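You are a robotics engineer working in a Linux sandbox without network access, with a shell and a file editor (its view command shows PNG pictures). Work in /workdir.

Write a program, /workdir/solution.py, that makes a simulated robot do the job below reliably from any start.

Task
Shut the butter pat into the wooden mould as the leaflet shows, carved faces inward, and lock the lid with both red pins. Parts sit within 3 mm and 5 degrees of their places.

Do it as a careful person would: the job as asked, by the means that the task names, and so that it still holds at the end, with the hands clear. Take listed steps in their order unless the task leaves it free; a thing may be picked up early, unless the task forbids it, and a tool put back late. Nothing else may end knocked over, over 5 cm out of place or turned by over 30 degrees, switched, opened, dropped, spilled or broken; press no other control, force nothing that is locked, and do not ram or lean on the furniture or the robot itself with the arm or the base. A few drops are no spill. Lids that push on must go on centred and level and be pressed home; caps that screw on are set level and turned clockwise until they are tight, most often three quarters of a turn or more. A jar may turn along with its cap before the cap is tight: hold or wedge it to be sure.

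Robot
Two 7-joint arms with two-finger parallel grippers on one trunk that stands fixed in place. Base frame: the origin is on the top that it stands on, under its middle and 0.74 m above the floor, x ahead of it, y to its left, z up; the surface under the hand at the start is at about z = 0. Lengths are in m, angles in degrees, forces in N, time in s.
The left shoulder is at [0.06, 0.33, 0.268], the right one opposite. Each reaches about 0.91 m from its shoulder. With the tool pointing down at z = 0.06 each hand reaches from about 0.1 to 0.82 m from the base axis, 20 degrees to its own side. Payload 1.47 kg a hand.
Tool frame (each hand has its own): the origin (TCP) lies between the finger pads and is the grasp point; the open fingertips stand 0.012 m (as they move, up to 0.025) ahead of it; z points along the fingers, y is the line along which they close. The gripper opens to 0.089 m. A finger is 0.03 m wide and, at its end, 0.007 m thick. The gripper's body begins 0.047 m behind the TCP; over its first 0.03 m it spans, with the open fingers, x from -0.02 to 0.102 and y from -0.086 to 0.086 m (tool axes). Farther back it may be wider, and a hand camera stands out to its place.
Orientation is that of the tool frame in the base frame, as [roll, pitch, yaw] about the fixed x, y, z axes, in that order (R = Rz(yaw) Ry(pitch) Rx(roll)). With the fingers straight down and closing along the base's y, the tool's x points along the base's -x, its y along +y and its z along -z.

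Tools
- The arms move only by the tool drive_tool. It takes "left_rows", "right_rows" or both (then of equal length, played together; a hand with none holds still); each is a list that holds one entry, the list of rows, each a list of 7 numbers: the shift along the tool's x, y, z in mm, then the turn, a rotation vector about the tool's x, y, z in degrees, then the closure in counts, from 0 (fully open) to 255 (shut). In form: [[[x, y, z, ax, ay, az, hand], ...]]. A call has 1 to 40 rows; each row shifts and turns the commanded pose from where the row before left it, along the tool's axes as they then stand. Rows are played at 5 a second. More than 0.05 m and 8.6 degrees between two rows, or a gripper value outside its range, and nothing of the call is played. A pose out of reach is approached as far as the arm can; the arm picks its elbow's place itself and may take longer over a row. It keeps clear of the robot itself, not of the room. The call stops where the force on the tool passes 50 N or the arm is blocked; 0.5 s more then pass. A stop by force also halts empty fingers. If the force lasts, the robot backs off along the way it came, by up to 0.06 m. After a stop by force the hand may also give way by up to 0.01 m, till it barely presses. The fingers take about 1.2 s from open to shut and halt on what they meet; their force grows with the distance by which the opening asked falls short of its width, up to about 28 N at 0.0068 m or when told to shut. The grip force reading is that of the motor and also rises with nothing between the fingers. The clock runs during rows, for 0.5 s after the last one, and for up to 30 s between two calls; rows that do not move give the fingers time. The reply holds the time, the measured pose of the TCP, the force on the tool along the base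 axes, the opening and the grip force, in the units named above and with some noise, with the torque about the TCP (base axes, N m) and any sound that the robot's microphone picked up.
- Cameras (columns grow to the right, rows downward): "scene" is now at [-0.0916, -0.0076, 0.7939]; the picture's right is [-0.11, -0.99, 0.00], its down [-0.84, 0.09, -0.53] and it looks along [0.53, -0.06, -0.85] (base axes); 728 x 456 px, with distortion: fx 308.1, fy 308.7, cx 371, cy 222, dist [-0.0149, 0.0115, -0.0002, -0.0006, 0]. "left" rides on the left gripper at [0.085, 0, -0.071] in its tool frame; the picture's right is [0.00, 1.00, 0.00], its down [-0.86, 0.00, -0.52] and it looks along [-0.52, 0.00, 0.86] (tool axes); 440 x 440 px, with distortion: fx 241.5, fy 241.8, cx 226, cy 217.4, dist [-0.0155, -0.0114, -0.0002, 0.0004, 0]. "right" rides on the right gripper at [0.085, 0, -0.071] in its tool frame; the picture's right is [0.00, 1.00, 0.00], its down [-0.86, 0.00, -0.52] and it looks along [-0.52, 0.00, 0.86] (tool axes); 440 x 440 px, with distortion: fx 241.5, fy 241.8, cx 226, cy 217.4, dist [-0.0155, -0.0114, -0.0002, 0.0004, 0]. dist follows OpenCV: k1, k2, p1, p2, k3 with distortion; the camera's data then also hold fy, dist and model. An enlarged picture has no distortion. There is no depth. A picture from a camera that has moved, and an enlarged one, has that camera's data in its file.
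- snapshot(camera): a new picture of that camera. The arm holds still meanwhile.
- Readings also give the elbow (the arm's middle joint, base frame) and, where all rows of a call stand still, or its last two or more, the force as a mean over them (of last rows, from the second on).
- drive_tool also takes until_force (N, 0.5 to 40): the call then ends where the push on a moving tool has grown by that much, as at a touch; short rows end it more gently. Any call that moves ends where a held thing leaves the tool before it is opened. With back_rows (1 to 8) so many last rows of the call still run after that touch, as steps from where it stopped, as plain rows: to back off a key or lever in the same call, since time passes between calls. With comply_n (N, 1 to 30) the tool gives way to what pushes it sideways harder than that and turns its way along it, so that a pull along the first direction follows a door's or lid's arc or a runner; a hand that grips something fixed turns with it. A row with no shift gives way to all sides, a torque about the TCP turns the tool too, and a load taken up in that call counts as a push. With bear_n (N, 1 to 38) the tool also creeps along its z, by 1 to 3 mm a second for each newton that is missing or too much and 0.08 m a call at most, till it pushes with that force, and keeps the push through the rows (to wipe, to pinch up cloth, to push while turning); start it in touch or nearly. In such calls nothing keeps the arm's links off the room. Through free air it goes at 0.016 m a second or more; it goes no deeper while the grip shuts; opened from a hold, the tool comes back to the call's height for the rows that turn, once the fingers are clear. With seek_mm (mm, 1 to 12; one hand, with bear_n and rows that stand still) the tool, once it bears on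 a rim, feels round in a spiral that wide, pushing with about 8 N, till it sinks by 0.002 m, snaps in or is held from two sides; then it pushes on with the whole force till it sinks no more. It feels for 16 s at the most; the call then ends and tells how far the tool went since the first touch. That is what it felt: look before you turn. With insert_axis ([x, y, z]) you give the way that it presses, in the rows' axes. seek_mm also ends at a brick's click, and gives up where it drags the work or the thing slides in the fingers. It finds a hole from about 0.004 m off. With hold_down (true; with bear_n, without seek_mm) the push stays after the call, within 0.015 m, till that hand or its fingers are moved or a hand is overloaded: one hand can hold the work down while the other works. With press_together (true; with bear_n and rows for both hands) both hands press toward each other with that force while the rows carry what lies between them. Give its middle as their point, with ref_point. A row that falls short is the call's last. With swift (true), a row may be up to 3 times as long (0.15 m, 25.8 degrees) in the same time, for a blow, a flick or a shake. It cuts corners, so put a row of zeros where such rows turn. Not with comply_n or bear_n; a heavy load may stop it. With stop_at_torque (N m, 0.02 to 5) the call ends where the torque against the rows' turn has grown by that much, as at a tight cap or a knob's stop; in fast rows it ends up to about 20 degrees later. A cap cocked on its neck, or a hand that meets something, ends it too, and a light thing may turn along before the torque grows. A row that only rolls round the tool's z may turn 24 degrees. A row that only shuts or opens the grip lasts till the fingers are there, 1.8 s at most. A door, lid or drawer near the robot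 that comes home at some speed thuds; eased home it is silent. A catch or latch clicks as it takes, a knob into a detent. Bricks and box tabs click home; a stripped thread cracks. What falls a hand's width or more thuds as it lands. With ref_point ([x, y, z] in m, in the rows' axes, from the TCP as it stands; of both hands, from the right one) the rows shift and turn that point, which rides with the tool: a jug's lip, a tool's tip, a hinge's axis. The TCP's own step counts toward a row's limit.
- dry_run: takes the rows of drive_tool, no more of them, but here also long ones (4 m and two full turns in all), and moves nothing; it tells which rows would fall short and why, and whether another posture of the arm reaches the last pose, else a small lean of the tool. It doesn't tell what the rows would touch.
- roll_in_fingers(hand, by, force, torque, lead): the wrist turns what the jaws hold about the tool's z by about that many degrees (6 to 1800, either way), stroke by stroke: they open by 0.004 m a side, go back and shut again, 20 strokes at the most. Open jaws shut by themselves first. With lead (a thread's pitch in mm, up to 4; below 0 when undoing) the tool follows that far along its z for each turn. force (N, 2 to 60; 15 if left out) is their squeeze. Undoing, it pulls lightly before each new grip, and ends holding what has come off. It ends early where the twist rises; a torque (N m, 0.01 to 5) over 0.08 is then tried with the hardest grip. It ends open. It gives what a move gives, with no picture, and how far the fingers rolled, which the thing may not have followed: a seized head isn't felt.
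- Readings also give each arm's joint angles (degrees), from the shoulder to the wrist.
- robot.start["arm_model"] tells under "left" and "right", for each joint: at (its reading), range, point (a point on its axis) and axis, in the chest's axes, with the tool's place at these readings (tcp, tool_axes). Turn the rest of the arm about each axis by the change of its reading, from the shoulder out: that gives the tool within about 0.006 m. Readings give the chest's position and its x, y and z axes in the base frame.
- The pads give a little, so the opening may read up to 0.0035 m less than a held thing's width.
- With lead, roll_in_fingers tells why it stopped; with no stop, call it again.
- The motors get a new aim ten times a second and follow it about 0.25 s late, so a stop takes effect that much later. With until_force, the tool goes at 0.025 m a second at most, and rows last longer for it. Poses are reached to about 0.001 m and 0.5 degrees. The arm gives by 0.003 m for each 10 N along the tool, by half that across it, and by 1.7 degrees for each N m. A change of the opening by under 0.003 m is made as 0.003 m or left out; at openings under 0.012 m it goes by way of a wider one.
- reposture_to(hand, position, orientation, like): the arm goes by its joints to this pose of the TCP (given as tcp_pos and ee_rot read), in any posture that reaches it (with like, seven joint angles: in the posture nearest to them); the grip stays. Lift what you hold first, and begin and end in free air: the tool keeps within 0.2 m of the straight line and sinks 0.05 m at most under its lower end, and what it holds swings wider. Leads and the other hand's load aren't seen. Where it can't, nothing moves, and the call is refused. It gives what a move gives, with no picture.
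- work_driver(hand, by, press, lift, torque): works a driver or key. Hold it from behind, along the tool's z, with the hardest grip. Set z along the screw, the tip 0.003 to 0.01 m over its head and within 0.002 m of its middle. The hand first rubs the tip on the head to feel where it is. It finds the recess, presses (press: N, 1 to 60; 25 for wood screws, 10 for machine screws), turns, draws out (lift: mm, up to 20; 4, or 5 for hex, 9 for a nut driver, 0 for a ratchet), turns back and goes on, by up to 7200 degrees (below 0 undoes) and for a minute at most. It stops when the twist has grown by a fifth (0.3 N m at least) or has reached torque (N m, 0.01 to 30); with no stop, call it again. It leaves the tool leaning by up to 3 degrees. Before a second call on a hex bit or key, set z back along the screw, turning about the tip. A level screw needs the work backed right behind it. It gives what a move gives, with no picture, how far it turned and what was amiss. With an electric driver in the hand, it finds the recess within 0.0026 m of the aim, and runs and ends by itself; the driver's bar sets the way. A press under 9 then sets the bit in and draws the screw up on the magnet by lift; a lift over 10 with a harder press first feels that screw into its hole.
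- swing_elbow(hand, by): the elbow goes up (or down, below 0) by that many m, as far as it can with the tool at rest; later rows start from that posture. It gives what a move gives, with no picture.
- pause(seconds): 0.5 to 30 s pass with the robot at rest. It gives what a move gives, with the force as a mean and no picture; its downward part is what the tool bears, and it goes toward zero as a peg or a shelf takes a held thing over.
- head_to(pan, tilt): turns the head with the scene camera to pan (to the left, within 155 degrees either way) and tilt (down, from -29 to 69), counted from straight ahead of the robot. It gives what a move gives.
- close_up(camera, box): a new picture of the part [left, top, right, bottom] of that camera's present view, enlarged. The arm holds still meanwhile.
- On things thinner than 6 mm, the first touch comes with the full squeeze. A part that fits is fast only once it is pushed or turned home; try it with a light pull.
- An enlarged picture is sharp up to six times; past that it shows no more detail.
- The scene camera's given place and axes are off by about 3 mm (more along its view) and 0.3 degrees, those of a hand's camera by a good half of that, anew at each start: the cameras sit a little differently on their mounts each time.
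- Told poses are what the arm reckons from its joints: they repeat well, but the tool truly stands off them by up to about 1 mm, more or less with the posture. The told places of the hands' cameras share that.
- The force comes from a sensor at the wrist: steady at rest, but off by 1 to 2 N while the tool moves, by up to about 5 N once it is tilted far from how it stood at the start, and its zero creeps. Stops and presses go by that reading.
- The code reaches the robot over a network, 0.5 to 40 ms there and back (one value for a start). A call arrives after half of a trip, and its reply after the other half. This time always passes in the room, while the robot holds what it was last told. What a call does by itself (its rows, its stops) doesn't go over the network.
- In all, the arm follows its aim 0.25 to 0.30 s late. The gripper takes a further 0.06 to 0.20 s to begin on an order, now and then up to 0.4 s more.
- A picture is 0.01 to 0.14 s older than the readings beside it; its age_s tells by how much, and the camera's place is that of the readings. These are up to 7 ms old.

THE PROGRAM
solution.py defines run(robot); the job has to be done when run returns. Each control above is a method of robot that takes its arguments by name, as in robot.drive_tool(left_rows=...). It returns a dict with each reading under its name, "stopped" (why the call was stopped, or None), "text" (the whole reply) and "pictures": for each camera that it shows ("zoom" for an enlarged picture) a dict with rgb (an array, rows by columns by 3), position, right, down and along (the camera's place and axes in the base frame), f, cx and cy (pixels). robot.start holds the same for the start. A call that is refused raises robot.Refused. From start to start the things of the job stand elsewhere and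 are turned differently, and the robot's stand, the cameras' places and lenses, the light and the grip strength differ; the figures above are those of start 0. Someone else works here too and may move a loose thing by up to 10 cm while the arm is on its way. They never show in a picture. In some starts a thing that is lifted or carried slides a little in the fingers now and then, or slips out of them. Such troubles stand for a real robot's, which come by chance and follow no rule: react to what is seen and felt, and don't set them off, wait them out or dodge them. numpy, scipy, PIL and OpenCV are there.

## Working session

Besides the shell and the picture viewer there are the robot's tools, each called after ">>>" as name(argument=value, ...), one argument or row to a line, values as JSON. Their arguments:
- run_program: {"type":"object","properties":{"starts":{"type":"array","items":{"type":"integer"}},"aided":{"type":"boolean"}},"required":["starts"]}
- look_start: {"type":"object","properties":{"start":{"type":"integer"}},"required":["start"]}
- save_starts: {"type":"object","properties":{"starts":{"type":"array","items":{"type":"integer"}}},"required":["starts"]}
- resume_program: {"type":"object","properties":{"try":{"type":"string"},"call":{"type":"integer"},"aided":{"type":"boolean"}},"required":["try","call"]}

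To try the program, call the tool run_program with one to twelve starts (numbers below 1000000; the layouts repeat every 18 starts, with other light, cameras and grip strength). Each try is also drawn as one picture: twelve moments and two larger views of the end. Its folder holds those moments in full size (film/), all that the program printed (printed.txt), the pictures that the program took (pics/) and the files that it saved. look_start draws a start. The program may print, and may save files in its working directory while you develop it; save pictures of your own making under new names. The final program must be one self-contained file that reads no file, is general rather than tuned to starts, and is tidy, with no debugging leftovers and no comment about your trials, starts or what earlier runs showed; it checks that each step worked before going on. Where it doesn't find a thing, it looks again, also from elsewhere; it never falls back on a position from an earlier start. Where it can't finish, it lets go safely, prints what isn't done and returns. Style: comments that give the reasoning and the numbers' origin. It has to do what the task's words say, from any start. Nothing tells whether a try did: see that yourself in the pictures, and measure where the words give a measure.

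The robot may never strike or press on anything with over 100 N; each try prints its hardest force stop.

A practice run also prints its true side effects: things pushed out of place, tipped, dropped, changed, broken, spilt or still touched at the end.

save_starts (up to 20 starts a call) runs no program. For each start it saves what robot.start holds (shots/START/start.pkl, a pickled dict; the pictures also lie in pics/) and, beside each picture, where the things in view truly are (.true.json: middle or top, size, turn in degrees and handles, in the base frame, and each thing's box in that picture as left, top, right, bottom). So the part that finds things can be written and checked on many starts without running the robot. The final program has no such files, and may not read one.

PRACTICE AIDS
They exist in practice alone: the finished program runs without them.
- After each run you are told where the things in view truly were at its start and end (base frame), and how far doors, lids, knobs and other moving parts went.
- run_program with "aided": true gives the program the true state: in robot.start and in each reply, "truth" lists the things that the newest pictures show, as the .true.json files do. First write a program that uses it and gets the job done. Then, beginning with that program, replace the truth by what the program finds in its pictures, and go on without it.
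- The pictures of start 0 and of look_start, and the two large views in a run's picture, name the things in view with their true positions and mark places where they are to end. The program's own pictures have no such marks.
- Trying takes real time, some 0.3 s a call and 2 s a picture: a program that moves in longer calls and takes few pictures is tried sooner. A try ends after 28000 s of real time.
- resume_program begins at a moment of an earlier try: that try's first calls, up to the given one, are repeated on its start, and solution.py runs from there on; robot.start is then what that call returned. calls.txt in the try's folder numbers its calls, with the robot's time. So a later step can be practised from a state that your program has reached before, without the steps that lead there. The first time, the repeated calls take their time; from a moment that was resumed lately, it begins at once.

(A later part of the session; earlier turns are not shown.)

```bash
cd /workdir; cat tab.py; python3 tab.py; cat dev/f3.py dev/f1.py dev/data.py dev/shapes.py dev/mont.py dev/x2.py
```

```text
import json,pickle,glob
for s in range(18):
    d=pickle.load(open(f'shots/{s}/start.pkl','rb'))
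    print('==',s,d['left_tcp_pos'],d['left_ee_rot'],d['right_tcp_pos'],d['right_ee_rot'],d['head pan, tilt'],d['chest position'])
    seen={}
    for c in ['scene','left','right']:
        for t in json.load(open(f'shots/{s}/pics/000_{c}.true.json'))['things']:
            seen[(t['name'],tuple(t['centre']))]=t
    for t in seen.values():
        print('   ',t['name'],t['centre'],t['size'],t['yaw'],t['foot_top_z'], {k:v for k,v in t.items() if k not in ('name','centre','size','yaw','foot_top_z','box','tilt')} or '')
== 0 [0.384, 0.0771, 0.3506] [-180.0, 0.0, -180.0] [0.4144, -0.2066, 0.3026] [180.0, 0.1, 179.9] [-6.4, 58.0] [0.0, 0.0001, 0.268]
    butter mould base [0.451, -0.088, 0.058] [0.2, 0.132, 0.115] 64.0 [0.0, 0.115] 
    tall carved side [0.163, 0.06, 0.044] [0.12, 0.01, 0.068] 6.0 [0.01, 0.078] 
    low carved side [0.169, 0.001, 0.04] [0.12, 0.01, 0.06] 6.0 [0.01, 0.07] 
    tall carved side [0.175, -0.059, 0.044] [0.12, 0.01, 0.068] 6.0 [0.01, 0.078] 
    low carved side [0.181, -0.119, 0.04] [0.12, 0.01, 0.06] 6.0 [0.01, 0.07] 
    butter pat [0.741, -0.209, 0.023] [0.056, 0.056, 0.046] 172.0 [0.0, 0.046] 
    mould lid [0.704, 0.033, 0.035] [0.2, 0.092, 0.05] -161.0 [0.01, 0.06] 
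    locking pin [0.76, -0.09, 0.027] [0.01, 0.07, 0.01] 0.0 [0.022, 0.032] 
    locking pin [0.825, -0.09, 0.027] [0.01, 0.07, 0.01] 0.0 [0.022, 0.032] 
    slotted rack [0.172, -0.029, 0.011] [0.18, 0.26, 0.022] 6.0 [0.0, 0.022] 
== 1 [0.379, 0.266, 0.3002] [-180.0, 0.0, 180.0] [0.4545, -0.0877, 0.2513] [180.0, 0.0, 179.9] [1.2, 61.2] [-0.0002, -0.0001, 0.2679]
    butter mould base [0.255, 0.103, 0.058] [0.2, 0.132, 0.115] 31.0 [0.0, 0.115] 
    tall carved side [0.361, 0.339, 0.044] [0.12, 0.01, 0.068] -101.0 [0.01, 0.078] 
    low carved side [0.302, 0.35, 0.04] [0.12, 0.01, 0.06] -101.0 [0.01, 0.07] 
    tall carved side [0.243, 0.362, 0.044] [0.12, 0.01, 0.068] -101.0 [0.01, 0.078] 
    low carved side [0.185, 0.374, 0.04] [0.12, 0.01, 0.06] -101.0 [0.01, 0.07] 
    butter pat [0.181, -0.175, 0.033] [0.056, 0.056, 0.046] 62.0 [0.01, 0.056] 
    mould lid [0.322, -0.288, 0.035] [0.2, 0.092, 0.05] 81.0 [0.01, 0.06] 
    locking pin [0.197, -0.251, 0.027] [0.01, 0.07, 0.01] -88.0 [0.022, 0.032] 
    locking pin [0.199, -0.316, 0.027] [0.01, 0.07, 0.01] -88.0 [0.022, 0.032] 
    butter mould leaflet [0.552, -0.258, 0.133] [0.42, 0.193, 0.265] -91.0 [0.0, 0.265] 
    slotted rack [0.273, 0.356, 0.011] [0.18, 0.26, 0.022] -101.0 [0.0, 0.022] 
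    butter board [0.261, -0.229, 0.013] [0.24, 0.26, 0.026] -88.0 [0.0, 0.026] 
== 2 [0.3515, 0.301, 0.3265] [180.0, 0.0, 180.0] [0.4608, -0.0329, 0.2669] [180.0, -0.2, 179.8] [2.4, 62.8] [0.0, 0.0003, 0.2681]
    butter mould base [0.245, 0.144, 0.058] [0.2, 0.132, 0.115] 6.0 [0.0, 0.115] 
    tall carved side [0.411, 0.366, 0.044] [0.12, 0.01, 0.068] -102.0 [0.01, 0.078] 
    low carved side [0.353, 0.378, 0.04] [0.12, 0.01, 0.06] -102.0 [0.01, 0.07] 
    tall carved side [0.294, 0.391, 0.044] [0.12, 0.01, 0.068] -102.0 [0.01, 0.078] 
    low carved side [0.235, 0.403, 0.04] [0.12, 0.01, 0.06] -102.0 [0.01, 0.07] 
    butter pat [0.188, -0.134, 0.033] [0.056, 0.056, 0.046] -70.0 [0.01, 0.056] 
    mould lid [0.358, -0.283, 0.035] [0.2, 0.092, 0.05] -107.0 [0.01, 0.06] 
    locking pin [0.229, -0.192, 0.027] [0.01, 0.07, 0.01] -90.0 [0.022, 0.032] 
    locking pin [0.229, -0.257, 0.027] [0.01, 0.07, 0.01] -90.0 [0.022, 0.032] 
    butter mould leaflet [0.572, -0.184, 0.133] [0.42, 0.193, 0.265] -91.0 [0.0, 0.265] 
    slotted rack [0.323, 0.385, 0.011] [0.18, 0.26, 0.022] -102.0 [0.0, 0.022] 
    butter board [0.294, -0.171, 0.013] [0.24, 0.26, 0.026] -90.0 [0.0, 0.026] 
== 3 [0.4231, 0.3461, 0.2453] [-179.9, 0.0, 180.0] [0.3874, -0.0558, 0.3122] [-180.0, 0.0, -180.0] [11.2, 63.0] [0.0001, 0.0002, 0.2681]
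    butter mould base [0.284, 0.156, 0.058] [0.2, 0.132, 0.115] -174.0 [0.0, 0.115] 
    tall carved side [0.41, 0.401, 0.044] [0.12, 0.01, 0.068] -106.0 [0.01, 0.078] 
    low carved side [0.352, 0.418, 0.04] [0.12, 0.01, 0.06] -106.0 [0.01, 0.07] 
    tall carved side [0.294, 0.435, 0.044] [0.12, 0.01, 0.068] -106.0 [0.01, 0.078] 
    low carved side [0.237, 0.452, 0.04] [0.12, 0.01, 0.06] -106.0 [0.01, 0.07] 
    butter pat [0.184, -0.123, 0.03] [0.056, 0.056, 0.046] 154.0 [-0.001, 0.06] 
    mould lid [0.388, -0.282, 0.035] [0.2, 0.092, 0.05] 67.0 [0.01, 0.06] 
    locking pin [0.238, -0.235, 0.027] [0.01, 0.07, 0.01] -105.0 [0.022, 0.032] 
    locking pin [0.222, -0.298, 0.027] [0.01, 0.07, 0.01] -105.0 [0.022, 0.032] 
    slotted rack [0.323, 0.427, 0.011] [0.18, 0.26, 0.022] -106.0 [0.0, 0.022] 
    butter board [0.306, -0.232, 0.013] [0.24, 0.26, 0.026] -105.0 [0.0, 0.026] 
    butter mould leaflet [0.613, -0.278, 0.133] [0.42, 0.193, 0.265] -85.0 [0.0, 0.265] 
== 4 [0.371, 0.1267, 0.3377] [-180.0, -0.1, -180.0] [0.4187, -0.2924, 0.2735] [-180.0, 0.0, -180.0] [-10.3, 58.2] [-0.0, -0.0001, 0.268]
    butter mould base [0.476, -0.148, 0.058] [0.2, 0.132, 0.115] 129.0 [0.0, 0.115] 
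    tall carved side [0.173, 0.06, 0.044] [0.12, 0.01, 0.068] -5.0 [0.01, 0.078] 
    low carved side [0.168, 0.0, 0.04] [0.12, 0.01, 0.06] -5.0 [0.01, 0.07] 
    tall carved side [0.162, -0.06, 0.044] [0.12, 0.01, 0.068] -5.0 [0.01, 0.078] 
    low carved side [0.157, -0.12, 0.04] [0.12, 0.01, 0.06] -5.0 [0.01, 0.07] 
    butter pat [0.739, -0.207, 0.023] [0.056, 0.056, 0.046] -39.0 [0.0, 0.046] 
    mould lid [0.719, 0.071, 0.035] [0.2, 0.092, 0.05] 172.0 [0.01, 0.06] 
    locking pin [0.76, -0.09, 0.027] [0.01, 0.07, 0.01] 0.0 [0.022, 0.032] 
    locking pin [0.825, -0.09, 0.027] [0.01, 0.07, 0.01] 0.0 [0.022, 0.032] 
    slotted rack [0.165, -0.03, 0.011] [0.18, 0.26, 0.022] -5.0 [0.0, 0.022] 
== 5 [0.4294, 0.3178, 0.2895] [-179.8, 0.1, -179.9] [0.3897, -0.0389, 0.3252] [-180.0, 0.1, 179.9] [6.5, 63.2] [0.0001, -0.0, 0.268]
    butter mould base [0.196, 0.143, 0.058] [0.2, 0.132, 0.115] -67.0 [0.0, 0.115] 
    tall carved side [0.414, 0.416, 0.044] [0.12, 0.01, 0.068] -77.0 [0.01, 0.078] 
    low carved side [0.356, 0.403, 0.04] [0.12, 0.01, 0.06] -77.0 [0.01, 0.07] 
    tall carved side [0.297, 0.389, 0.044] [0.12, 0.01, 0.068] -77.0 [0.01, 0.078] 
    low carved side [0.239, 0.376, 0.04] [0.12, 0.01, 0.06] -77.0 [0.01, 0.07] 
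    butter pat [0.195, -0.111, 0.033] [0.056, 0.056, 0.046] -100.0 [0.01, 0.056] 
    mould lid [0.36, -0.294, 0.035] [0.2, 0.092, 0.05] -88.0 [0.01, 0.06] 
    locking pin [0.236, -0.209, 0.027] [0.01, 0.07, 0.01] -85.0 [0.022, 0.032] 
    locking pin [0.241, -0.274, 0.027] [0.01, 0.07, 0.01] -85.0 [0.022, 0.032] 
    slotted rack [0.327, 0.396, 0.011] [0.18, 0.26, 0.022] -77.0 [0.0, 0.022] 
    butter mould leaflet [0.607, -0.15, 0.133] [0.42, 0.193, 0.265] -87.0 [0.0, 0.265] 
    butter board [0.299, -0.184, 0.013] [0.24, 0.26, 0.026] -85.0 [0.0, 0.026] 
== 6 [0.4293, 0.1726, 0.2586] [180.0, -0.1, -180.0] [0.4215, -0.1911, 0.3058] [179.9, 0.0, 179.9] [-12.0, 59.3] [0.0, 0.0001, 0.268]
    butter mould base [0.471, -0.037, 0.058] [0.2, 0.132, 0.115] 106.0 [0.0, 0.115] 
    tall carved side [0.159, 0.063, 0.044] [0.12, 0.01, 0.068] 7.0 [0.01, 0.078] 
    low carved side [0.166, 0.004, 0.04] [0.12, 0.01, 0.06] 7.0 [0.01, 0.07] 
    tall carved side [0.173, -0.056, 0.044] [0.12, 0.01, 0.068] 7.0 [0.01, 0.078] 
    low carved side [0.18, -0.116, 0.04] [0.12, 0.01, 0.06] 7.0 [0.01, 0.07] 
    butter pat [0.741, -0.207, 0.029] [0.056, 0.056, 0.046] 19.0 [-0.001, 0.058] 
    mould lid [0.701, 0.043, 0.035] [0.2, 0.092, 0.05] -170.0 [0.01, 0.06] 
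    locking pin [0.783, -0.116, 0.027] [0.01, 0.07, 0.01] 5.0 [0.022, 0.032] 
    locking pin [0.848, -0.11, 0.027] [0.01, 0.07, 0.01] 5.0 [0.022, 0.032] 
    butter mould leaflet [0.787, 0.233, 0.133] [0.42, 0.193, 0.265] 4.0 [0.0, 0.265] 
    slotted rack [0.17, -0.026, 0.011] [0.18, 0.26, 0.022] 7.0 [0.0, 0.022] 
== 7 [0.381, 0.2625, 0.3033] [-180.0, 0.0, 180.0] [0.3902, -0.0304, 0.2862] [180.0, -0.1, 179.9] [2.3, 61.4] [0.0, 0.0001, 0.2682]
    butter mould base [0.332, 0.118, 0.058] [0.2, 0.132, 0.115] -17.0 [0.0, 0.115] 
    tall carved side [0.415, 0.37, 0.044] [0.12, 0.01, 0.068] -90.0 [0.01, 0.078] 
    low carved side [0.355, 0.37, 0.04] [0.12, 0.01, 0.06] -90.0 [0.01, 0.07] 
    tall carved side [0.295, 0.37, 0.044] [0.12, 0.01, 0.068] -90.0 [0.01, 0.078] 
    low carved side [0.235, 0.37, 0.04] [0.12, 0.01, 0.06] -90.0 [0.01, 0.07] 
    butter pat [0.181, -0.151, 0.03] [0.056, 0.056, 0.046] -125.0 [-0.003, 0.063] 
    mould lid [0.359, -0.257, 0.035] [0.2, 0.092, 0.05] 87.0 [0.01, 0.06] 
    locking pin [0.26, -0.21, 0.027] [0.01, 0.07, 0.01] -90.0 [0.022, 0.032] 
    locking pin [0.26, -0.275, 0.027] [0.01, 0.07, 0.01] -90.0 [0.022, 0.032] 
    slotted rack [0.325, 0.37, 0.011] [0.18, 0.26, 0.022] -90.0 [0.0, 0.022] 
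    butter board [0.325, -0.19, 0.013] [0.24, 0.26, 0.026] -90.0 [0.0, 0.026] 
    butter mould leaflet [0.63, -0.26, 0.133] [0.42, 0.193, 0.265] -90.0 [0.0, 0.265] 
== 8 [0.4468, 0.1194, 0.2563] [-179.9, 0.1, -179.9] [0.4311, -0.2459, 0.3532] [179.8, 0.0, 179.7] [-11.9, 59.5] [-0.0001, -0.0, 0.268]
    butter mould base [0.418, -0.075, 0.058] [0.2, 0.132, 0.115] 106.0 [0.0, 0.115] 
    tall carved side [0.168, 0.064, 0.044] [0.12, 0.01, 0.068] 1.0 [0.01, 0.078] 
    low carved side [0.169, 0.004, 0.04] [0.12, 0.01, 0.06] 1.0 [0.01, 0.07] 
    tall carved side [0.17, -0.056, 0.044] [0.12, 0.01, 0.068] 1.0 [0.01, 0.078] 
    low carved side [0.171, -0.116, 0.04] [0.12, 0.01, 0.06] 1.0 [0.01, 0.07] 
    butter pat [0.689, -0.285, 0.023] [0.056, 0.056, 0.046] 91.0 [0.0, 0.046] 
    mould lid [0.655, 0.011, 0.035] [0.2, 0.092, 0.05] -112.0 [0.01, 0.06] 
    locking pin [0.774, -0.093, 0.027] [0.01, 0.07, 0.01] 1.0 [0.022, 0.032] 
    locking pin [0.839, -0.092, 0.027] [0.01, 0.07, 0.01] 1.0 [0.022, 0.032] 
    slotted rack [0.17, -0.026, 0.011] [0.18, 0.26, 0.022] 1.0 [0.0, 0.022] 
    butter board [0.752, -0.029, 0.013] [0.24, 0.26, 0.026] 1.0 [0.0, 0.026] 
    butter mould leaflet [0.832, 0.27, 0.133] [0.42, 0.193, 0.265] 6.0 [0.0, 0.265] 
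== 9 [0.3835, 0.2595, 0.3234] [-179.9, 0.3, -179.8] [0.3766, -0.1079, 0.3232] [-180.0, 0.0, 179.9] [3.3, 64.8] [0.0001, 0.0001, 0.2679]
    butter mould base [0.243, 0.094, 0.058] [0.2, 0.132, 0.115] -162.0 [0.0, 0.115] 
    tall carved side [0.406, 0.337, 0.044] [0.12, 0.01, 0.068] -109.0 [0.01, 0.078] 
    low carved side [0.349, 0.356, 0.04] [0.12, 0.01, 0.06] -109.0 [0.01, 0.07] 
    tall carved side [0.292, 0.375, 0.044] [0.12, 0.01, 0.068] -109.0 [0.01, 0.078] 
    low carved side [0.236, 0.394, 0.04] [0.12, 0.01, 0.06] -109.0 [0.01, 0.07] 
    butter pat [0.118, -0.119, 0.023] [0.056, 0.056, 0.046] -36.0 [0.0, 0.046] 
    mould lid [0.39, -0.301, 0.035] [0.2, 0.092, 0.05] -113.0 [0.01, 0.06] 
    locking pin [0.26, -0.21, 0.027] [0.01, 0.07, 0.01] -90.0 [0.022, 0.032] 
    locking pin [0.26, -0.275, 0.027] [0.01, 0.07, 0.01] -90.0 [0.022, 0.032] 
    butter board [0.325, -0.19, 0.013] [0.24, 0.26, 0.026] -90.0 [0.0, 0.026] 
    slotted rack [0.321, 0.366, 0.011] [0.18, 0.26, 0.022] -109.0 [0.0, 0.022] 
    butter mould leaflet [0.603, -0.255, 0.133] [0.42, 0.193, 0.265] -85.0 [0.0, 0.265] 
== 10 [0.377, 0.2691, 0.3008] [180.0, 0.2, -179.9] [0.3867, -0.064, 0.3193] [-180.0, 0.0, -180.0] [11.2, 65.7] [0.0001, 0.0001, 0.2678]
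    butter mould base [0.281, 0.127, 0.058] [0.2, 0.132, 0.115] 0.0 [0.0, 0.115] 
    tall carved side [0.408, 0.405, 0.044] [0.12, 0.01, 0.068] -78.0 [0.01, 0.078] 
    low carved side [0.349, 0.392, 0.04] [0.12, 0.01, 0.06] -78.0 [0.01, 0.07] 
    tall carved side [0.29, 0.379, 0.044] [0.12, 0.01, 0.068] -78.0 [0.01, 0.078] 
    low carved side [0.232, 0.366, 0.04] [0.12, 0.01, 0.06] -78.0 [0.01, 0.07] 
    butter pat [0.077, -0.119, 0.023] [0.056, 0.056, 0.046] -140.0 [0.0, 0.046] 
    mould lid [0.38, -0.261, 0.035] [0.2, 0.092, 0.05] -83.0 [0.01, 0.06] 
    locking pin [0.26, -0.21, 0.027] [0.01, 0.07, 0.01] -90.0 [0.022, 0.032] 
    locking pin [0.26, -0.275, 0.027] [0.01, 0.07, 0.01] -90.0 [0.022, 0.032] 
    slotted rack [0.32, 0.386, 0.011] [0.18, 0.26, 0.022] -78.0 [0.0, 0.022] 
    butter board [0.325, -0.19, 0.013] [0.24, 0.26, 0.026] -90.0 [0.0, 0.026] 
    butter mould leaflet [0.573, -0.252, 0.133] [0.42, 0.193, 0.265] -91.0 [0.0, 0.265] 
== 11 [0.4363, 0.1559, 0.247] [179.9, 0.0, 179.9] [0.411, -0.2123, 0.2686] [-180.0, 0.0, 180.0] [-20.9, 55.6] [0.0, 0.0002, 0.2681]
    butter mould base [0.456, -0.097, 0.058] [0.2, 0.132, 0.115] -101.0 [0.0, 0.115] 
    tall carved side [0.212, 0.068, 0.044] [0.12, 0.01, 0.068] -3.0 [0.01, 0.078] 
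    low carved side [0.209, 0.008, 0.04] [0.12, 0.01, 0.06] -3.0 [0.01, 0.07] 
    tall carved side [0.205, -0.052, 0.044] [0.12, 0.01, 0.068] -3.0 [0.01, 0.078] 
    low carved side [0.202, -0.111, 0.04] [0.12, 0.01, 0.06] -3.0 [0.01, 0.07] 
    butter pat [0.718, -0.207, 0.023] [0.056, 0.056, 0.046] -177.0 [0.0, 0.046] 
    mould lid [0.679, 0.079, 0.035] [0.2, 0.092, 0.05] 175.0 [0.01, 0.06] 
    locking pin [0.76, -0.09, 0.027] [0.01, 0.07, 0.01] 0.0 [0.022, 0.032] 
    locking pin [0.825, -0.09, 0.027] [0.01, 0.07, 0.01] 0.0 [0.022, 0.032] 
    slotted rack [0.207, -0.022, 0.011] [0.18, 0.26, 0.022] -3.0 [0.0, 0.022] 
    butter board [0.74, -0.025, 0.013] [0.24, 0.26, 0.026] 0.0 [0.0, 0.026] 
== 12 [0.4338, 0.3119, 0.2805] [180.0, 0.0, 180.0] [0.3881, -0.0503, 0.3245] [-180.0, -0.1, 180.0] [3.9, 65.7] [0.0, 0.0002, 0.2679]
    butter mould base [0.215, 0.111, 0.058] [0.2, 0.132, 0.115] 11.0 [0.0, 0.115] 
    tall carved side [0.357, 0.4, 0.044] [0.12, 0.01, 0.068] -74.0 [0.01, 0.078] 
    low carved side [0.3, 0.384, 0.04] [0.12, 0.01, 0.06] -74.0 [0.01, 0.07] 
    tall carved side [0.242, 0.368, 0.044] [0.12, 0.01, 0.068] -74.0 [0.01, 0.078] 
    low carved side [0.184, 0.351, 0.04] [0.12, 0.01, 0.06] -74.0 [0.01, 0.07] 
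    butter pat [0.128, -0.166, 0.029] [0.056, 0.056, 0.046] 149.0 [-0.003, 0.061] 
    mould lid [0.341, -0.338, 0.035] [0.2, 0.092, 0.05] 88.0 [0.01, 0.06] 
    locking pin [0.21, -0.26, 0.027] [0.01, 0.07, 0.01] -90.0 [0.022, 0.032] 
    locking pin [0.21, -0.325, 0.027] [0.01, 0.07, 0.01] -90.0 [0.022, 0.032] 
    slotted rack [0.271, 0.376, 0.011] [0.18, 0.26, 0.022] -74.0 [0.0, 0.022] 
    butter mould leaflet [0.567, -0.28, 0.133] [0.42, 0.193, 0.265] -87.0 [0.0, 0.265] 
    butter board [0.275, -0.24, 0.013] [0.24, 0.26, 0.026] -90.0 [0.0, 0.026] 
== 13 [0.4628, -0.0025, 0.2674] [-180.0, 0.0, 180.0] [0.0684, -0.7305, 0.2925] [-180.0, 0.0, 180.0] [-26.3, 60.2] [0.0001, 0.0001, 0.2682]
    butter mould base [0.325, -0.252, 0.058] [0.2, 0.132, 0.115] -35.0 [0.0, 0.115] 
    tall carved side [0.414, 0.136, 0.044] [0.12, 0.01, 0.068] -80.0 [0.01, 0.078] 
    low carved side [0.355, 0.126, 0.04] [0.12, 0.01, 0.06] -80.0 [0.01, 0.07] 
    tall carved side [0.296, 0.116, 0.044] [0.12, 0.01, 0.068] -80.0 [0.01, 0.078] 
    low carved side [0.237, 0.105, 0.04] [0.12, 0.01, 0.06] -80.0 [0.01, 0.07] 
    butter pat [0.19, -0.504, 0.033] [0.056, 0.056, 0.046] -153.0 [0.01, 0.056] 
    mould lid [0.373, -0.526, 0.035] [0.2, 0.092, 0.05] -80.0 [0.01, 0.06] 
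    locking pin [0.253, -0.567, 0.027] [0.01, 0.07, 0.01] -80.0 [0.022, 0.032] 
    locking pin [0.264, -0.631, 0.027] [0.01, 0.07, 0.01] -80.0 [0.022, 0.032] 
    slotted rack [0.326, 0.121, 0.011] [0.18, 0.26, 0.022] -80.0 [0.0, 0.022] 
    butter board [0.314, -0.536, 0.013] [0.24, 0.26, 0.026] -80.0 [0.0, 0.026] 
== 14 [0.4406, 0.1414, 0.2704] [180.0, -0.1, -180.0] [0.4234, -0.2655, 0.2939] [180.0, 0.0, 179.9] [-25.8, 54.4] [-0.0, -0.0001, 0.268]
    butter mould base [0.414, -0.116, 0.058] [0.2, 0.132, 0.115] 120.0 [0.0, 0.115] 
    tall carved side [0.183, 0.061, 0.044] [0.12, 0.01, 0.068] -4.0 [0.01, 0.078] 
    low carved side [0.179, 0.001, 0.04] [0.12, 0.01, 0.06] -4.0 [0.01, 0.07] 
    tall carved side [0.175, -0.058, 0.044] [0.12, 0.01, 0.068] -4.0 [0.01, 0.078] 
    low carved side [0.171, -0.118, 0.04] [0.12, 0.01, 0.06] -4.0 [0.01, 0.07] 
    butter pat [0.716, -0.273, 0.023] [0.056, 0.056, 0.046] 78.0 [0.0, 0.046] 
    mould lid [0.659, 0.018, 0.035] [0.2, 0.092, 0.05] -1.0 [0.01, 0.06] 
    locking pin [0.76, -0.09, 0.027] [0.01, 0.07, 0.01] 0.0 [0.022, 0.032] 
    locking pin [0.825, -0.09, 0.027] [0.01, 0.07, 0.01] 0.0 [0.022, 0.032] 
    butter mould leaflet [0.77, 0.226, 0.133] [0.42, 0.193, 0.265] -2.0 [0.0, 0.265] 
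    slotted rack [0.177, -0.028, 0.011] [0.18, 0.26, 0.022] -4.0 [0.0, 0.022] 
    butter board [0.74, -0.025, 0.013] [0.24, 0.26, 0.026] 0.0 [0.0, 0.026] 
== 15 [0.4282, 0.3182, 0.2496] [180.0, -0.1, 179.9] [0.4588, -0.0604, 0.2538] [-180.0, 0.0, -180.0] [1.8, 64.2] [-0.0, -0.0, 0.268]
    butter mould base [0.193, 0.116, 0.058] [0.2, 0.132, 0.115] 123.0 [0.0, 0.115] 
    tall carved side [0.416, 0.357, 0.044] [0.12, 0.01, 0.068] -87.0 [0.01, 0.078] 
    low carved side [0.356, 0.354, 0.04] [0.12, 0.01, 0.06] -87.0 [0.01, 0.07] 
    tall carved side [0.296, 0.351, 0.044] [0.12, 0.01, 0.068] -87.0 [0.01, 0.078] 
    low carved side [0.236, 0.347, 0.04] [0.12, 0.01, 0.06] -87.0 [0.01, 0.07] 
    butter pat [0.154, -0.198, 0.023] [0.056, 0.056, 0.046] 1.0 [0.0, 0.046] 
    mould lid [0.424, -0.242, 0.035] [0.2, 0.092, 0.05] -82.0 [0.01, 0.06] 
    locking pin [0.26, -0.21, 0.027] [0.01, 0.07, 0.01] -90.0 [0.022, 0.032] 
    locking pin [0.26, -0.275, 0.027] [0.01, 0.07, 0.01] -90.0 [0.022, 0.032] 
    slotted rack [0.326, 0.352, 0.011] [0.18, 0.26, 0.022] -87.0 [0.0, 0.022] 
    butter mould leaflet [0.609, -0.253, 0.133] [0.42, 0.193, 0.265] -92.0 [0.0, 0.265] 
    butter board [0.325, -0.19, 0.013] [0.24, 0.26, 0.026] -90.0 [0.0, 0.026] 
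== 16 [0.2866, 0.6603, 0.2559] [180.0, 0.0, 179.9] [0.3849, -0.0697, 0.2946] [-179.9, 0.0, -180.0] [-1.1, 62.4] [0.0002, -0.0001, 0.2682]
    butter mould base [0.293, 0.131, 0.058] [0.2, 0.132, 0.115] -167.0 [0.0, 0.115] 
    tall carved side [0.418, 0.385, 0.044] [0.12, 0.01, 0.068] -83.0 [0.01, 0.078] 
    low carved side [0.358, 0.378, 0.04] [0.12, 0.01, 0.06] -83.0 [0.01, 0.07] 
    tall carved side [0.299, 0.37, 0.044] [0.12, 0.01, 0.068] -83.0 [0.01, 0.078] 
    low carved side [0.239, 0.362, 0.04] [0.12, 0.01, 0.06] -83.0 [0.01, 0.07] 
    butter pat [0.203, -0.161, 0.033] [0.056, 0.056, 0.046] -124.0 [0.01, 0.056] 
    mould lid [0.359, -0.299, 0.035] [0.2, 0.092, 0.05] -103.0 [0.01, 0.06] 
    locking pin [0.242, -0.237, 0.027] [0.01, 0.07, 0.01] -98.0 [0.022, 0.032] 
    locking pin [0.233, -0.302, 0.027] [0.01, 0.07, 0.01] -98.0 [0.022, 0.032] 
    butter board [0.309, -0.226, 0.013] [0.24, 0.26, 0.026] -98.0 [0.0, 0.026] 
    butter mould leaflet [0.63, -0.219, 0.133] [0.42, 0.193, 0.265] -93.0 [0.0, 0.265] 
    slotted rack [0.328, 0.374, 0.011] [0.18, 0.26, 0.022] -83.0 [0.0, 0.022] 
== 17 [0.4628, -0.0047, 0.3049] [-180.0, 0.0, 180.0] [0.0681, -0.7306, 0.3332] [179.9, 0.0, -180.0] [-13.7, 64.7] [0.0001, -0.0, 0.268]
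    butter mould base [0.2, -0.105, 0.058] [0.2, 0.132, 0.115] 109.0 [0.0, 0.115] 
    tall carved side [0.365, 0.162, 0.044] [0.12, 0.01, 0.068] -83.0 [0.01, 0.078] 
    low carved side [0.305, 0.155, 0.04] [0.12, 0.01, 0.06] -83.0 [0.01, 0.07] 
    tall carved side [0.245, 0.148, 0.044] [0.12, 0.01, 0.068] -83.0 [0.01, 0.078] 
    low carved side [0.186, 0.141, 0.04] [0.12, 0.01, 0.06] -83.0 [0.01, 0.07] 
    butter pat [0.175, -0.409, 0.033] [0.056, 0.056, 0.046] 7.0 [0.01, 0.056] 
    mould lid [0.307, -0.343, 0.033] [0.2, 0.092, 0.05] 78.0 [-0.011, 0.077] 
    locking pin [0.197, -0.487, 0.027] [0.01, 0.07, 0.01] -95.0 [0.022, 0.032] 
    locking pin [0.191, -0.551, 0.027] [0.01, 0.07, 0.01] -95.0 [0.022, 0.032] 
    slotted rack [0.275, 0.151, 0.011] [0.18, 0.26, 0.022] -83.0 [0.0, 0.022] 
from f1 import *; from table import *
for s in map(int,sys.argv[1:]):
    v=scene(s);t0=time.time();tb=Table();tb.survey(v,*TABLE);tr=truth(s);line=''
    for t in tb.things:
        if t.T is None: line+=f' {t.kind[:4]}:NONE';continue
        c=[T for k,T in tr if k==t.kind]
        if not c: line+=f' {t.kind[:4]}:?';continue
        T=min(c,key=lambda T:np.linalg.norm((T-t.T)[:2,3]));p=KINDS[t.kind][0];d=np.linalg.norm((T-t.T)[:2,3])*1000;a=abs((heading(T)-heading(t.T)+p/2)%p-p/2)
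        line+=f' {t.kind[:4]}:{d:.0f}/{a:.0f}'+('!!' if d>12 or a>5 else '')+('' if t.kind not in SIDES else '?' if not t.faced else '-' if apart(T,t.T)[1]>90 else '+')
    print(s,round(time.time()-t0),line,flush=True)
from data import *; from see import *; from arm import *; from shapes import draw
start=pickle.load(open('shots/1/start.pkl','rb'));chains=[Chain(n,start) for n in('left','right')]
balls=np.concatenate([c.balls(PARKED,hand_balls(WIDEST)) for c in chains]+[NECK[:5]])
PER={'base':180,'rack':180,'board':360,'tall side':180,'low side':180,'lid':180,'butter':1,'pin':180,'leaflet':360}
REST={'base':0,'rack':0,'board':0,'tall side':.01,'low side':.01,'lid':.01,'butter':.005,'pin':.027,'leaflet':0}
def scene(s):
    log,_=survey(s);return mosaic(View(log[6][1]),[View(l[1]) for l in log if l[0]=='tile']).cover(balls)
if __name__=='__main__':
  for s in map(int,sys.argv[1:]):
    t0=time.time();v=scene(s);t1=time.time();S=Search(v,(.03,-.72),(.95,.6),.004,.24);tr=truth(s);line=''
    for k in PER:
        sh=SHAPES[k];step=min(10,math.degrees(.005/np.linalg.norm(sh.high[:2])))
        if k=='leaflet':step=2.5
        c=S.best(sh,shift(z=REST[k]),np.arange(0,PER[k],step),COLOURS[k],5);line+=f'\n  {k:9}'
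        for sc,T in c:
            f=fit(sh,T,[v],spread((5,5,.1),(.1,.1,3)),reach=.005)
            ok=any(k2==k and np.linalg.norm((T2-f.T)[:2,3])<.012 and (PER[k]==1 or abs((heading(T2)-heading(f.T)+PER[k]/2)%PER[k]-PER[k]/2)<4) for k2,T2 in tr)
            line+=f" {'*' if ok else ' '}{sc:.2f}/{f.match:.2f}"
    print(s,round(t1-t0,1),round(time.time()-t1,1),line)
import sys,glob,pickle,time; sys.path.insert(0,'/workdir/dev')
import numpy as np
from mont import mont
np.set_printoptions(precision=2,suppress=True,linewidth=170)
def survey(s): return pickle.load(open(glob.glob(f'/workdir/runs/00[67]_start{s}/log.pkl')[0],'rb'))
from parts import *
KIND={'butter mould base':'base','tall carved side':'tall side','low carved side':'low side','butter pat':'butter','mould lid':'lid','locking pin':'pin','slotted rack':'rack','butter board':'board','butter mould leaflet':'leaflet'}
import json
def truth(s):
    """[(kind,T)] of layout s%18, merged from all sources"""
    th=list(survey(36+s%18)[1])
    for c in ('scene','left','right'): th+=json.load(open(f'/workdir/shots/{s%18}/pics/000_{c}.true.json'))['things']
    out=[]
    for t in th:
        k=KIND.get(t['name'])
        if not k: continue
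        c=np.array(t['centre']);T=shift(*c)@turn(Z,t['yaw']+(90 if k=='pin' else 0))@shift(*-SHAPES[k].middle)
        if k=='leaflet': T[2,3]=0
        if not any(k==k2 and np.linalg.norm(T2[:3,3]-T[:3,3])<.02 for k2,T2 in out): out.append((k,T))
    if not any(k=='board' for k,_ in out):
        p=sorted([T for k,T in out if k=='pin'],key=lambda T:(inv(T@turn(Z,-90))[0,3]),reverse=True)[0]
        out.append(('board',p@turn(Z,-90)@shift(-.02,.065,-.027)))
    return out
from geo import *
def mirrored(pieces, axis):
    flip = np.where(np.arange(3) == axis, -1, 1)
    return list(pieces) + [np.array(p) * flip for p in pieces]
BASE_P=dict(L=100,W=66,H=18,gz=10,gy=40,gw=5.7,gl=60.8,px=78,pw=12,pt=6,top=115,hw=5.8,h0=90.3,h1=101.8)
def base(L,W,H,gz,gy,gw,gl,px,pw,pt,top,hw,h0,h1):
    t=(-pt,pt)
    return [box((-L,L),(-W,W),(0,gz)),box((-L,L),(gw-gy,gy-gw),(gz,H))]+mirrored([box((-L,L),(gy+gw,W),(gz,H))]+mirrored([box((gl,L),(gy-gw,gy+gw),(gz,H))],0),1)+\
      mirrored([box((px-pw,px+pw),t,(H,h0)),box((px-pw,px+pw),t,(h1,top)),box((px-pw,px-hw),t,(h0,h1)),box((px+hw,px+pw),t,(h0,h1))],0)
TALL_P=dict(L=60,t=5,H=68,nx=40,nw=5.7,nz=37)
def tall(L,t,H,nx,nw,nz):
    return [box((-L,L),(-t,t),(0,nz)),box((nw-nx,nx-nw),(-t,t),(nz,H))]+mirrored([box((nx+nw,L),(-t,t),(nz,H))],0)
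LOW_P=dict(L=60,t=5,H=60,nx=40,nw=5.7,nz=31)
def low(L,t,H,nx,nw,nz):
    return [box((-L,L),(-t,t),(nz,H)),box((nw-nx,nx-nw),(-t,t),(0,nz))]+mirrored([box((nx+nw,L),(-t,t),(0,nz))],0)
LID_P=dict(L=100,W=46,a=48,b=58,e=15,z0=10,z1=22,hx=78,hl=12.8,hw=6.8,kr=15,k0=29.5,k1=50,pl=33)
def lid(L,W,a,b,e,z0,z1,hx,hl,hw,kr,k0,k1,pl):
    z=(z0,z1)
    return [prism([(sx*x,sy*y) for x,y in ((a,W),(b,e)) for sx in (1,-1) for sy in (1,-1)],z),box((-pl,pl),(-pl,pl),(0,z0)),round_piece([(10,z1),(10,k0)]),round_piece([(kr-2,k0),(kr,k0+3),(kr,k1-3),(kr-1,k1-1),(kr-3,k1)])]+\
      mirrored([box((b,hx-hl),(-e,e),z),box((hx+hl,L),(-e,e),z)]+mirrored([box((hx-hl,hx+hl),(hw,e),z)],1),0)
def draw(view,bodies,others=(),s=2,col=(0,255,0)):
    im=cv2.resize(view.rgb,None,fx=s,fy=s,interpolation=cv2.INTER_CUBIC)
    for b in bodies:
        p,_=view.edges(b.shape,b.T,[o for o in list(bodies)+list(others) if o is not b])
        for u,v in (view.project(apply(b.T,p))+.5)*s-.5: cv2.circle(im,(int(round(u*16)),int(round(v*16))),12,col,-1,cv2.LINE_AA,4)
    return im
BUTTER_P=dict(r=28,H=46,f=3)
def butter(r,H,f): return [round_piece([(r-f,0),(r-.3*f,.3*f),(r,f),(r,H-f),(r-.3*f,H-.3*f),(r-f,H)],36)]
PIN_P=dict(r=5,L=35,c=3,e=3.5)
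def pin(r,L,c,e): return [np.array(round_piece([(e,-L),(r,c-L),(r,L-c),(e,L)],20))[:,[2,0,1]]]
RACK_P=dict(L=90,W=130,H=10,rl=28,r0=6,r1=12,rt=22,c=7)
def plate(L,W,H,c): return prism([(sx*x,sy*y) for x,y in ((L,W-c*1.7),(L-c*.5,W-c*.5),(L-c*1.7,W)) for sx in (1,-1) for sy in (1,-1)],(0,H))
def rack(L,W,H,rl,r0,r1,rt,c): return [plate(L,W,H,c)]+[box((-rl,rl),(y+s*r0,y+s*r1),(H,rt)) for y in (-90,-30,30,90) for s in (1,-1)]
BOARD_P=dict(L=120,W=130,H=10,c=7,x0=20,x1=85,y=-65,d=23,t=3,w=12,g=5.6,top=26,seat=22)
def board(L,W,H,c,x0,x1,y,d,t,w,g,top,seat):
    return [plate(L,W,H,c)]+[b for x in (x0,x1) for yy in (y-d,y+d) for b in (box((x-w,x-g),(yy-t,yy+t),(H,top)),box((x+g,x+w),(yy-t,yy+t),(H,top)),box((x-g,x+g),(yy-t,yy+t),(H,seat)))]
LEAF_P=dict(L=210,f=96.5,b=96.5,a=0,H=265)
def leaf(L,f,b,a,H): return [[(x,y,z) for x in (-L,L) for y,z in ((-f,0),(b,0),(a,H))]]
import sys
from PIL import Image
def mont(files,out,cols=2,scale=1.0):
    ims=[Image.open(f).convert('RGB') if isinstance(f,str) else Image.fromarray(f) for f in files]
    ims=[i.resize((int(i.width*scale),int(i.height*scale)),Image.LANCZOS) for i in ims]
    w=max(i.width for i in ims);h=max(i.height for i in ims)
    M=Image.new('RGB',(w*cols,h*((len(ims)+cols-1)//cols)))
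    for k,i in enumerate(ims): M.paste(i,((k%cols)*w,(k//cols)*h))
    M.save(out)
if __name__=='__main__':
    mont(sys.argv[4:],sys.argv[1],int(sys.argv[2]),float(sys.argv[3]))
from rig import *
import time,pickle
def run(robot):
    rig=Rig(robot);L,R=rig.arms;t0=time.time();log=[]
    things={}
    def learn(r):
        tr=r.get('truth') or []
        for t in (tr['things'] if isinstance(tr,dict) else tr): things[(t['name'],tuple(t['centre']))]=t
    learn(robot.start)
    for a in rig.arms:
        a.move(shift(z=max(0,.37-a.T[2,3]))@a.T)
    for op in (WIDEST,.03,0):
        for a in rig.arms:
            a.set_opening(op)
            h=a.opening/2+.016
            pic=rig.close_up(a.name,robot.start['pictures'][a.name],a.T@CAMERA,apply(a.T,np.array(box((-.018,.018),(-h,h),(-.015,.027)))))
            log.append(('finger',pic,a.T,a.name,a.opening))
    for a in rig.arms:
        a.set_opening(WIDEST)
        a.travel(PARKED,[])
    r=rig.call('head_to',pan=0,tilt=60)
    r=rig.call('snapshot',camera='scene');learn(r);log.append(('scene',r['pictures']['scene'],None,None,None))
    for u in (95,360):
      for v in (50,185):
        r=rig.call('close_up',camera='scene',box=[u,v,u+291,v+182]);learn(r);log.append(('tile',r['pictures']['zoom'],None,None,None))
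    print(time.time()-t0,rig.call('pause',seconds=.5)['clock'])
    pickle.dump((log,list(things.values())),open('log.pkl','wb'))
```

```bash
cd /workdir; ls start0/pics pics shots shots/0 shots/0/pics runs/006_start36 runs/006_start36/*; cat shots/0/pics/000_scene.true.json | head -80
```

```text
runs/006_start36/calls.txt
runs/006_start36/film.png
runs/006_start36/log.pkl
runs/006_start36/printed.txt
runs/006_start36/solution.py

pics:
a.png
b.png
m0.png
m1.png
m2.png

runs/006_start36:
calls.txt
film
film.png
log.pkl
pics
printed.txt
solution.py

runs/006_start36/film:
00_0s.png
01_6s.png
02_6s.png
03_13s.png
04_13s.png
05_19s.png
06_19s.png
07_25s.png
08_25s.png
09_25s.png
10_25s.png
11_26s.png

runs/006_start36/pics:
000_left.json
000_left.png
000_right.json
000_right.png
000_scene.json
000_scene.png
004_zoom.json
004_zoom.png
006_zoom.json
006_zoom.png
009_zoom.json
009_zoom.png
011_zoom.json
011_zoom.png
013_zoom.json
013_zoom.png
015_zoom.json
015_zoom.png
026_scene.json
026_scene.png
027_zoom.json
027_zoom.png
028_zoom.json
028_zoom.png
029_zoom.json
029_zoom.png
030_zoom.json
030_zoom.png

shots:
0
1
10
11
12
13
14
15
16
17
2
3
4
5
6
7
8
9

shots/0:
pics
start.pkl

shots/0/pics:
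000_left.json
000_left.png
000_left.true.json
000_right.json
000_right.png
000_right.true.json
000_scene.json
000_scene.png
000_scene.true.json

start0/pics:
000_left.json
000_left.png
000_right.json
000_right.png
000_scene.json
000_scene.png
{"time_s": 0.0, "things": [{"name": "butter mould base", "centre": [0.451, -0.088, 0.058], "size": [0.2, 0.132, 0.115], "yaw": 64.0, "tilt": 0, "foot_top_z": [0.0, 0.115], "box": [341, 174, 416, 233]}, {"name": "tall carved side", "centre": [0.163, 0.06, 0.044], "size": [0.12, 0.01, 0.068], "yaw": 6.0, "tilt": 0, "foot_top_z": [0.01, 0.078], "box": [327, 269, 340, 325]}, {"name": "low carved side", "centre": [0.169, 0.001, 0.04], "size": [0.12, 0.01, 0.06], "yaw": 6.0, "tilt": 0, "foot_top_z": [0.01, 0.07], "box": [351, 266, 364, 319]}, {"name": "tall carved side", "centre": [0.175, -0.059, 0.044], "size": [0.12, 0.01, 0.068], "yaw": 6.0, "tilt": 0, "foot_top_z": [0.01, 0.078], "box": [374, 260, 389, 314]}, {"name": "low carved side", "centre": [0.181, -0.119, 0.04], "size": [0.12, 0.01, 0.06], "yaw": 6.0, "tilt": 0, "foot_top_z": [0.01, 0.07], "box": [395, 257, 413, 310]}, {"name": "butter pat", "centre": [0.741, -0.209, 0.023], "size": [0.056, 0.056, 0.046], "yaw": 172.0, "tilt": 0, "foot_top_z": [0.0, 0.046], "box": [394, 123, 411, 143]}, {"name": "mould lid", "centre": [0.704, 0.033, 0.035], "size": [0.2, 0.092, 0.05], "yaw": -161.0, "tilt": 0, "foot_top_z": [0.01, 0.06], "box": [318, 129, 353, 167]}, {"name": "locking pin", "centre": [0.76, -0.09, 0.027], "size": [0.01, 0.07, 0.01], "yaw": 0.0, "tilt": 0, "foot_top_z": [0.022, 0.032], "box": [359, 129, 379, 134]}, {"name": "locking pin", "centre": [0.825, -0.09, 0.027], "size": [0.01, 0.07, 0.01], "yaw": 0.0, "tilt": 0, "foot_top_z": [0.022, 0.032], "box": [358, 117, 377, 121]},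 {"name": "slotted rack", "centre": [0.172, -0.029, 0.011], "size": [0.18, 0.26, 0.022], "yaw": 6.0, "tilt": 0, "foot_top_z": [0.0, 0.022], "box": [316, 255, 426, 340]}]}
```

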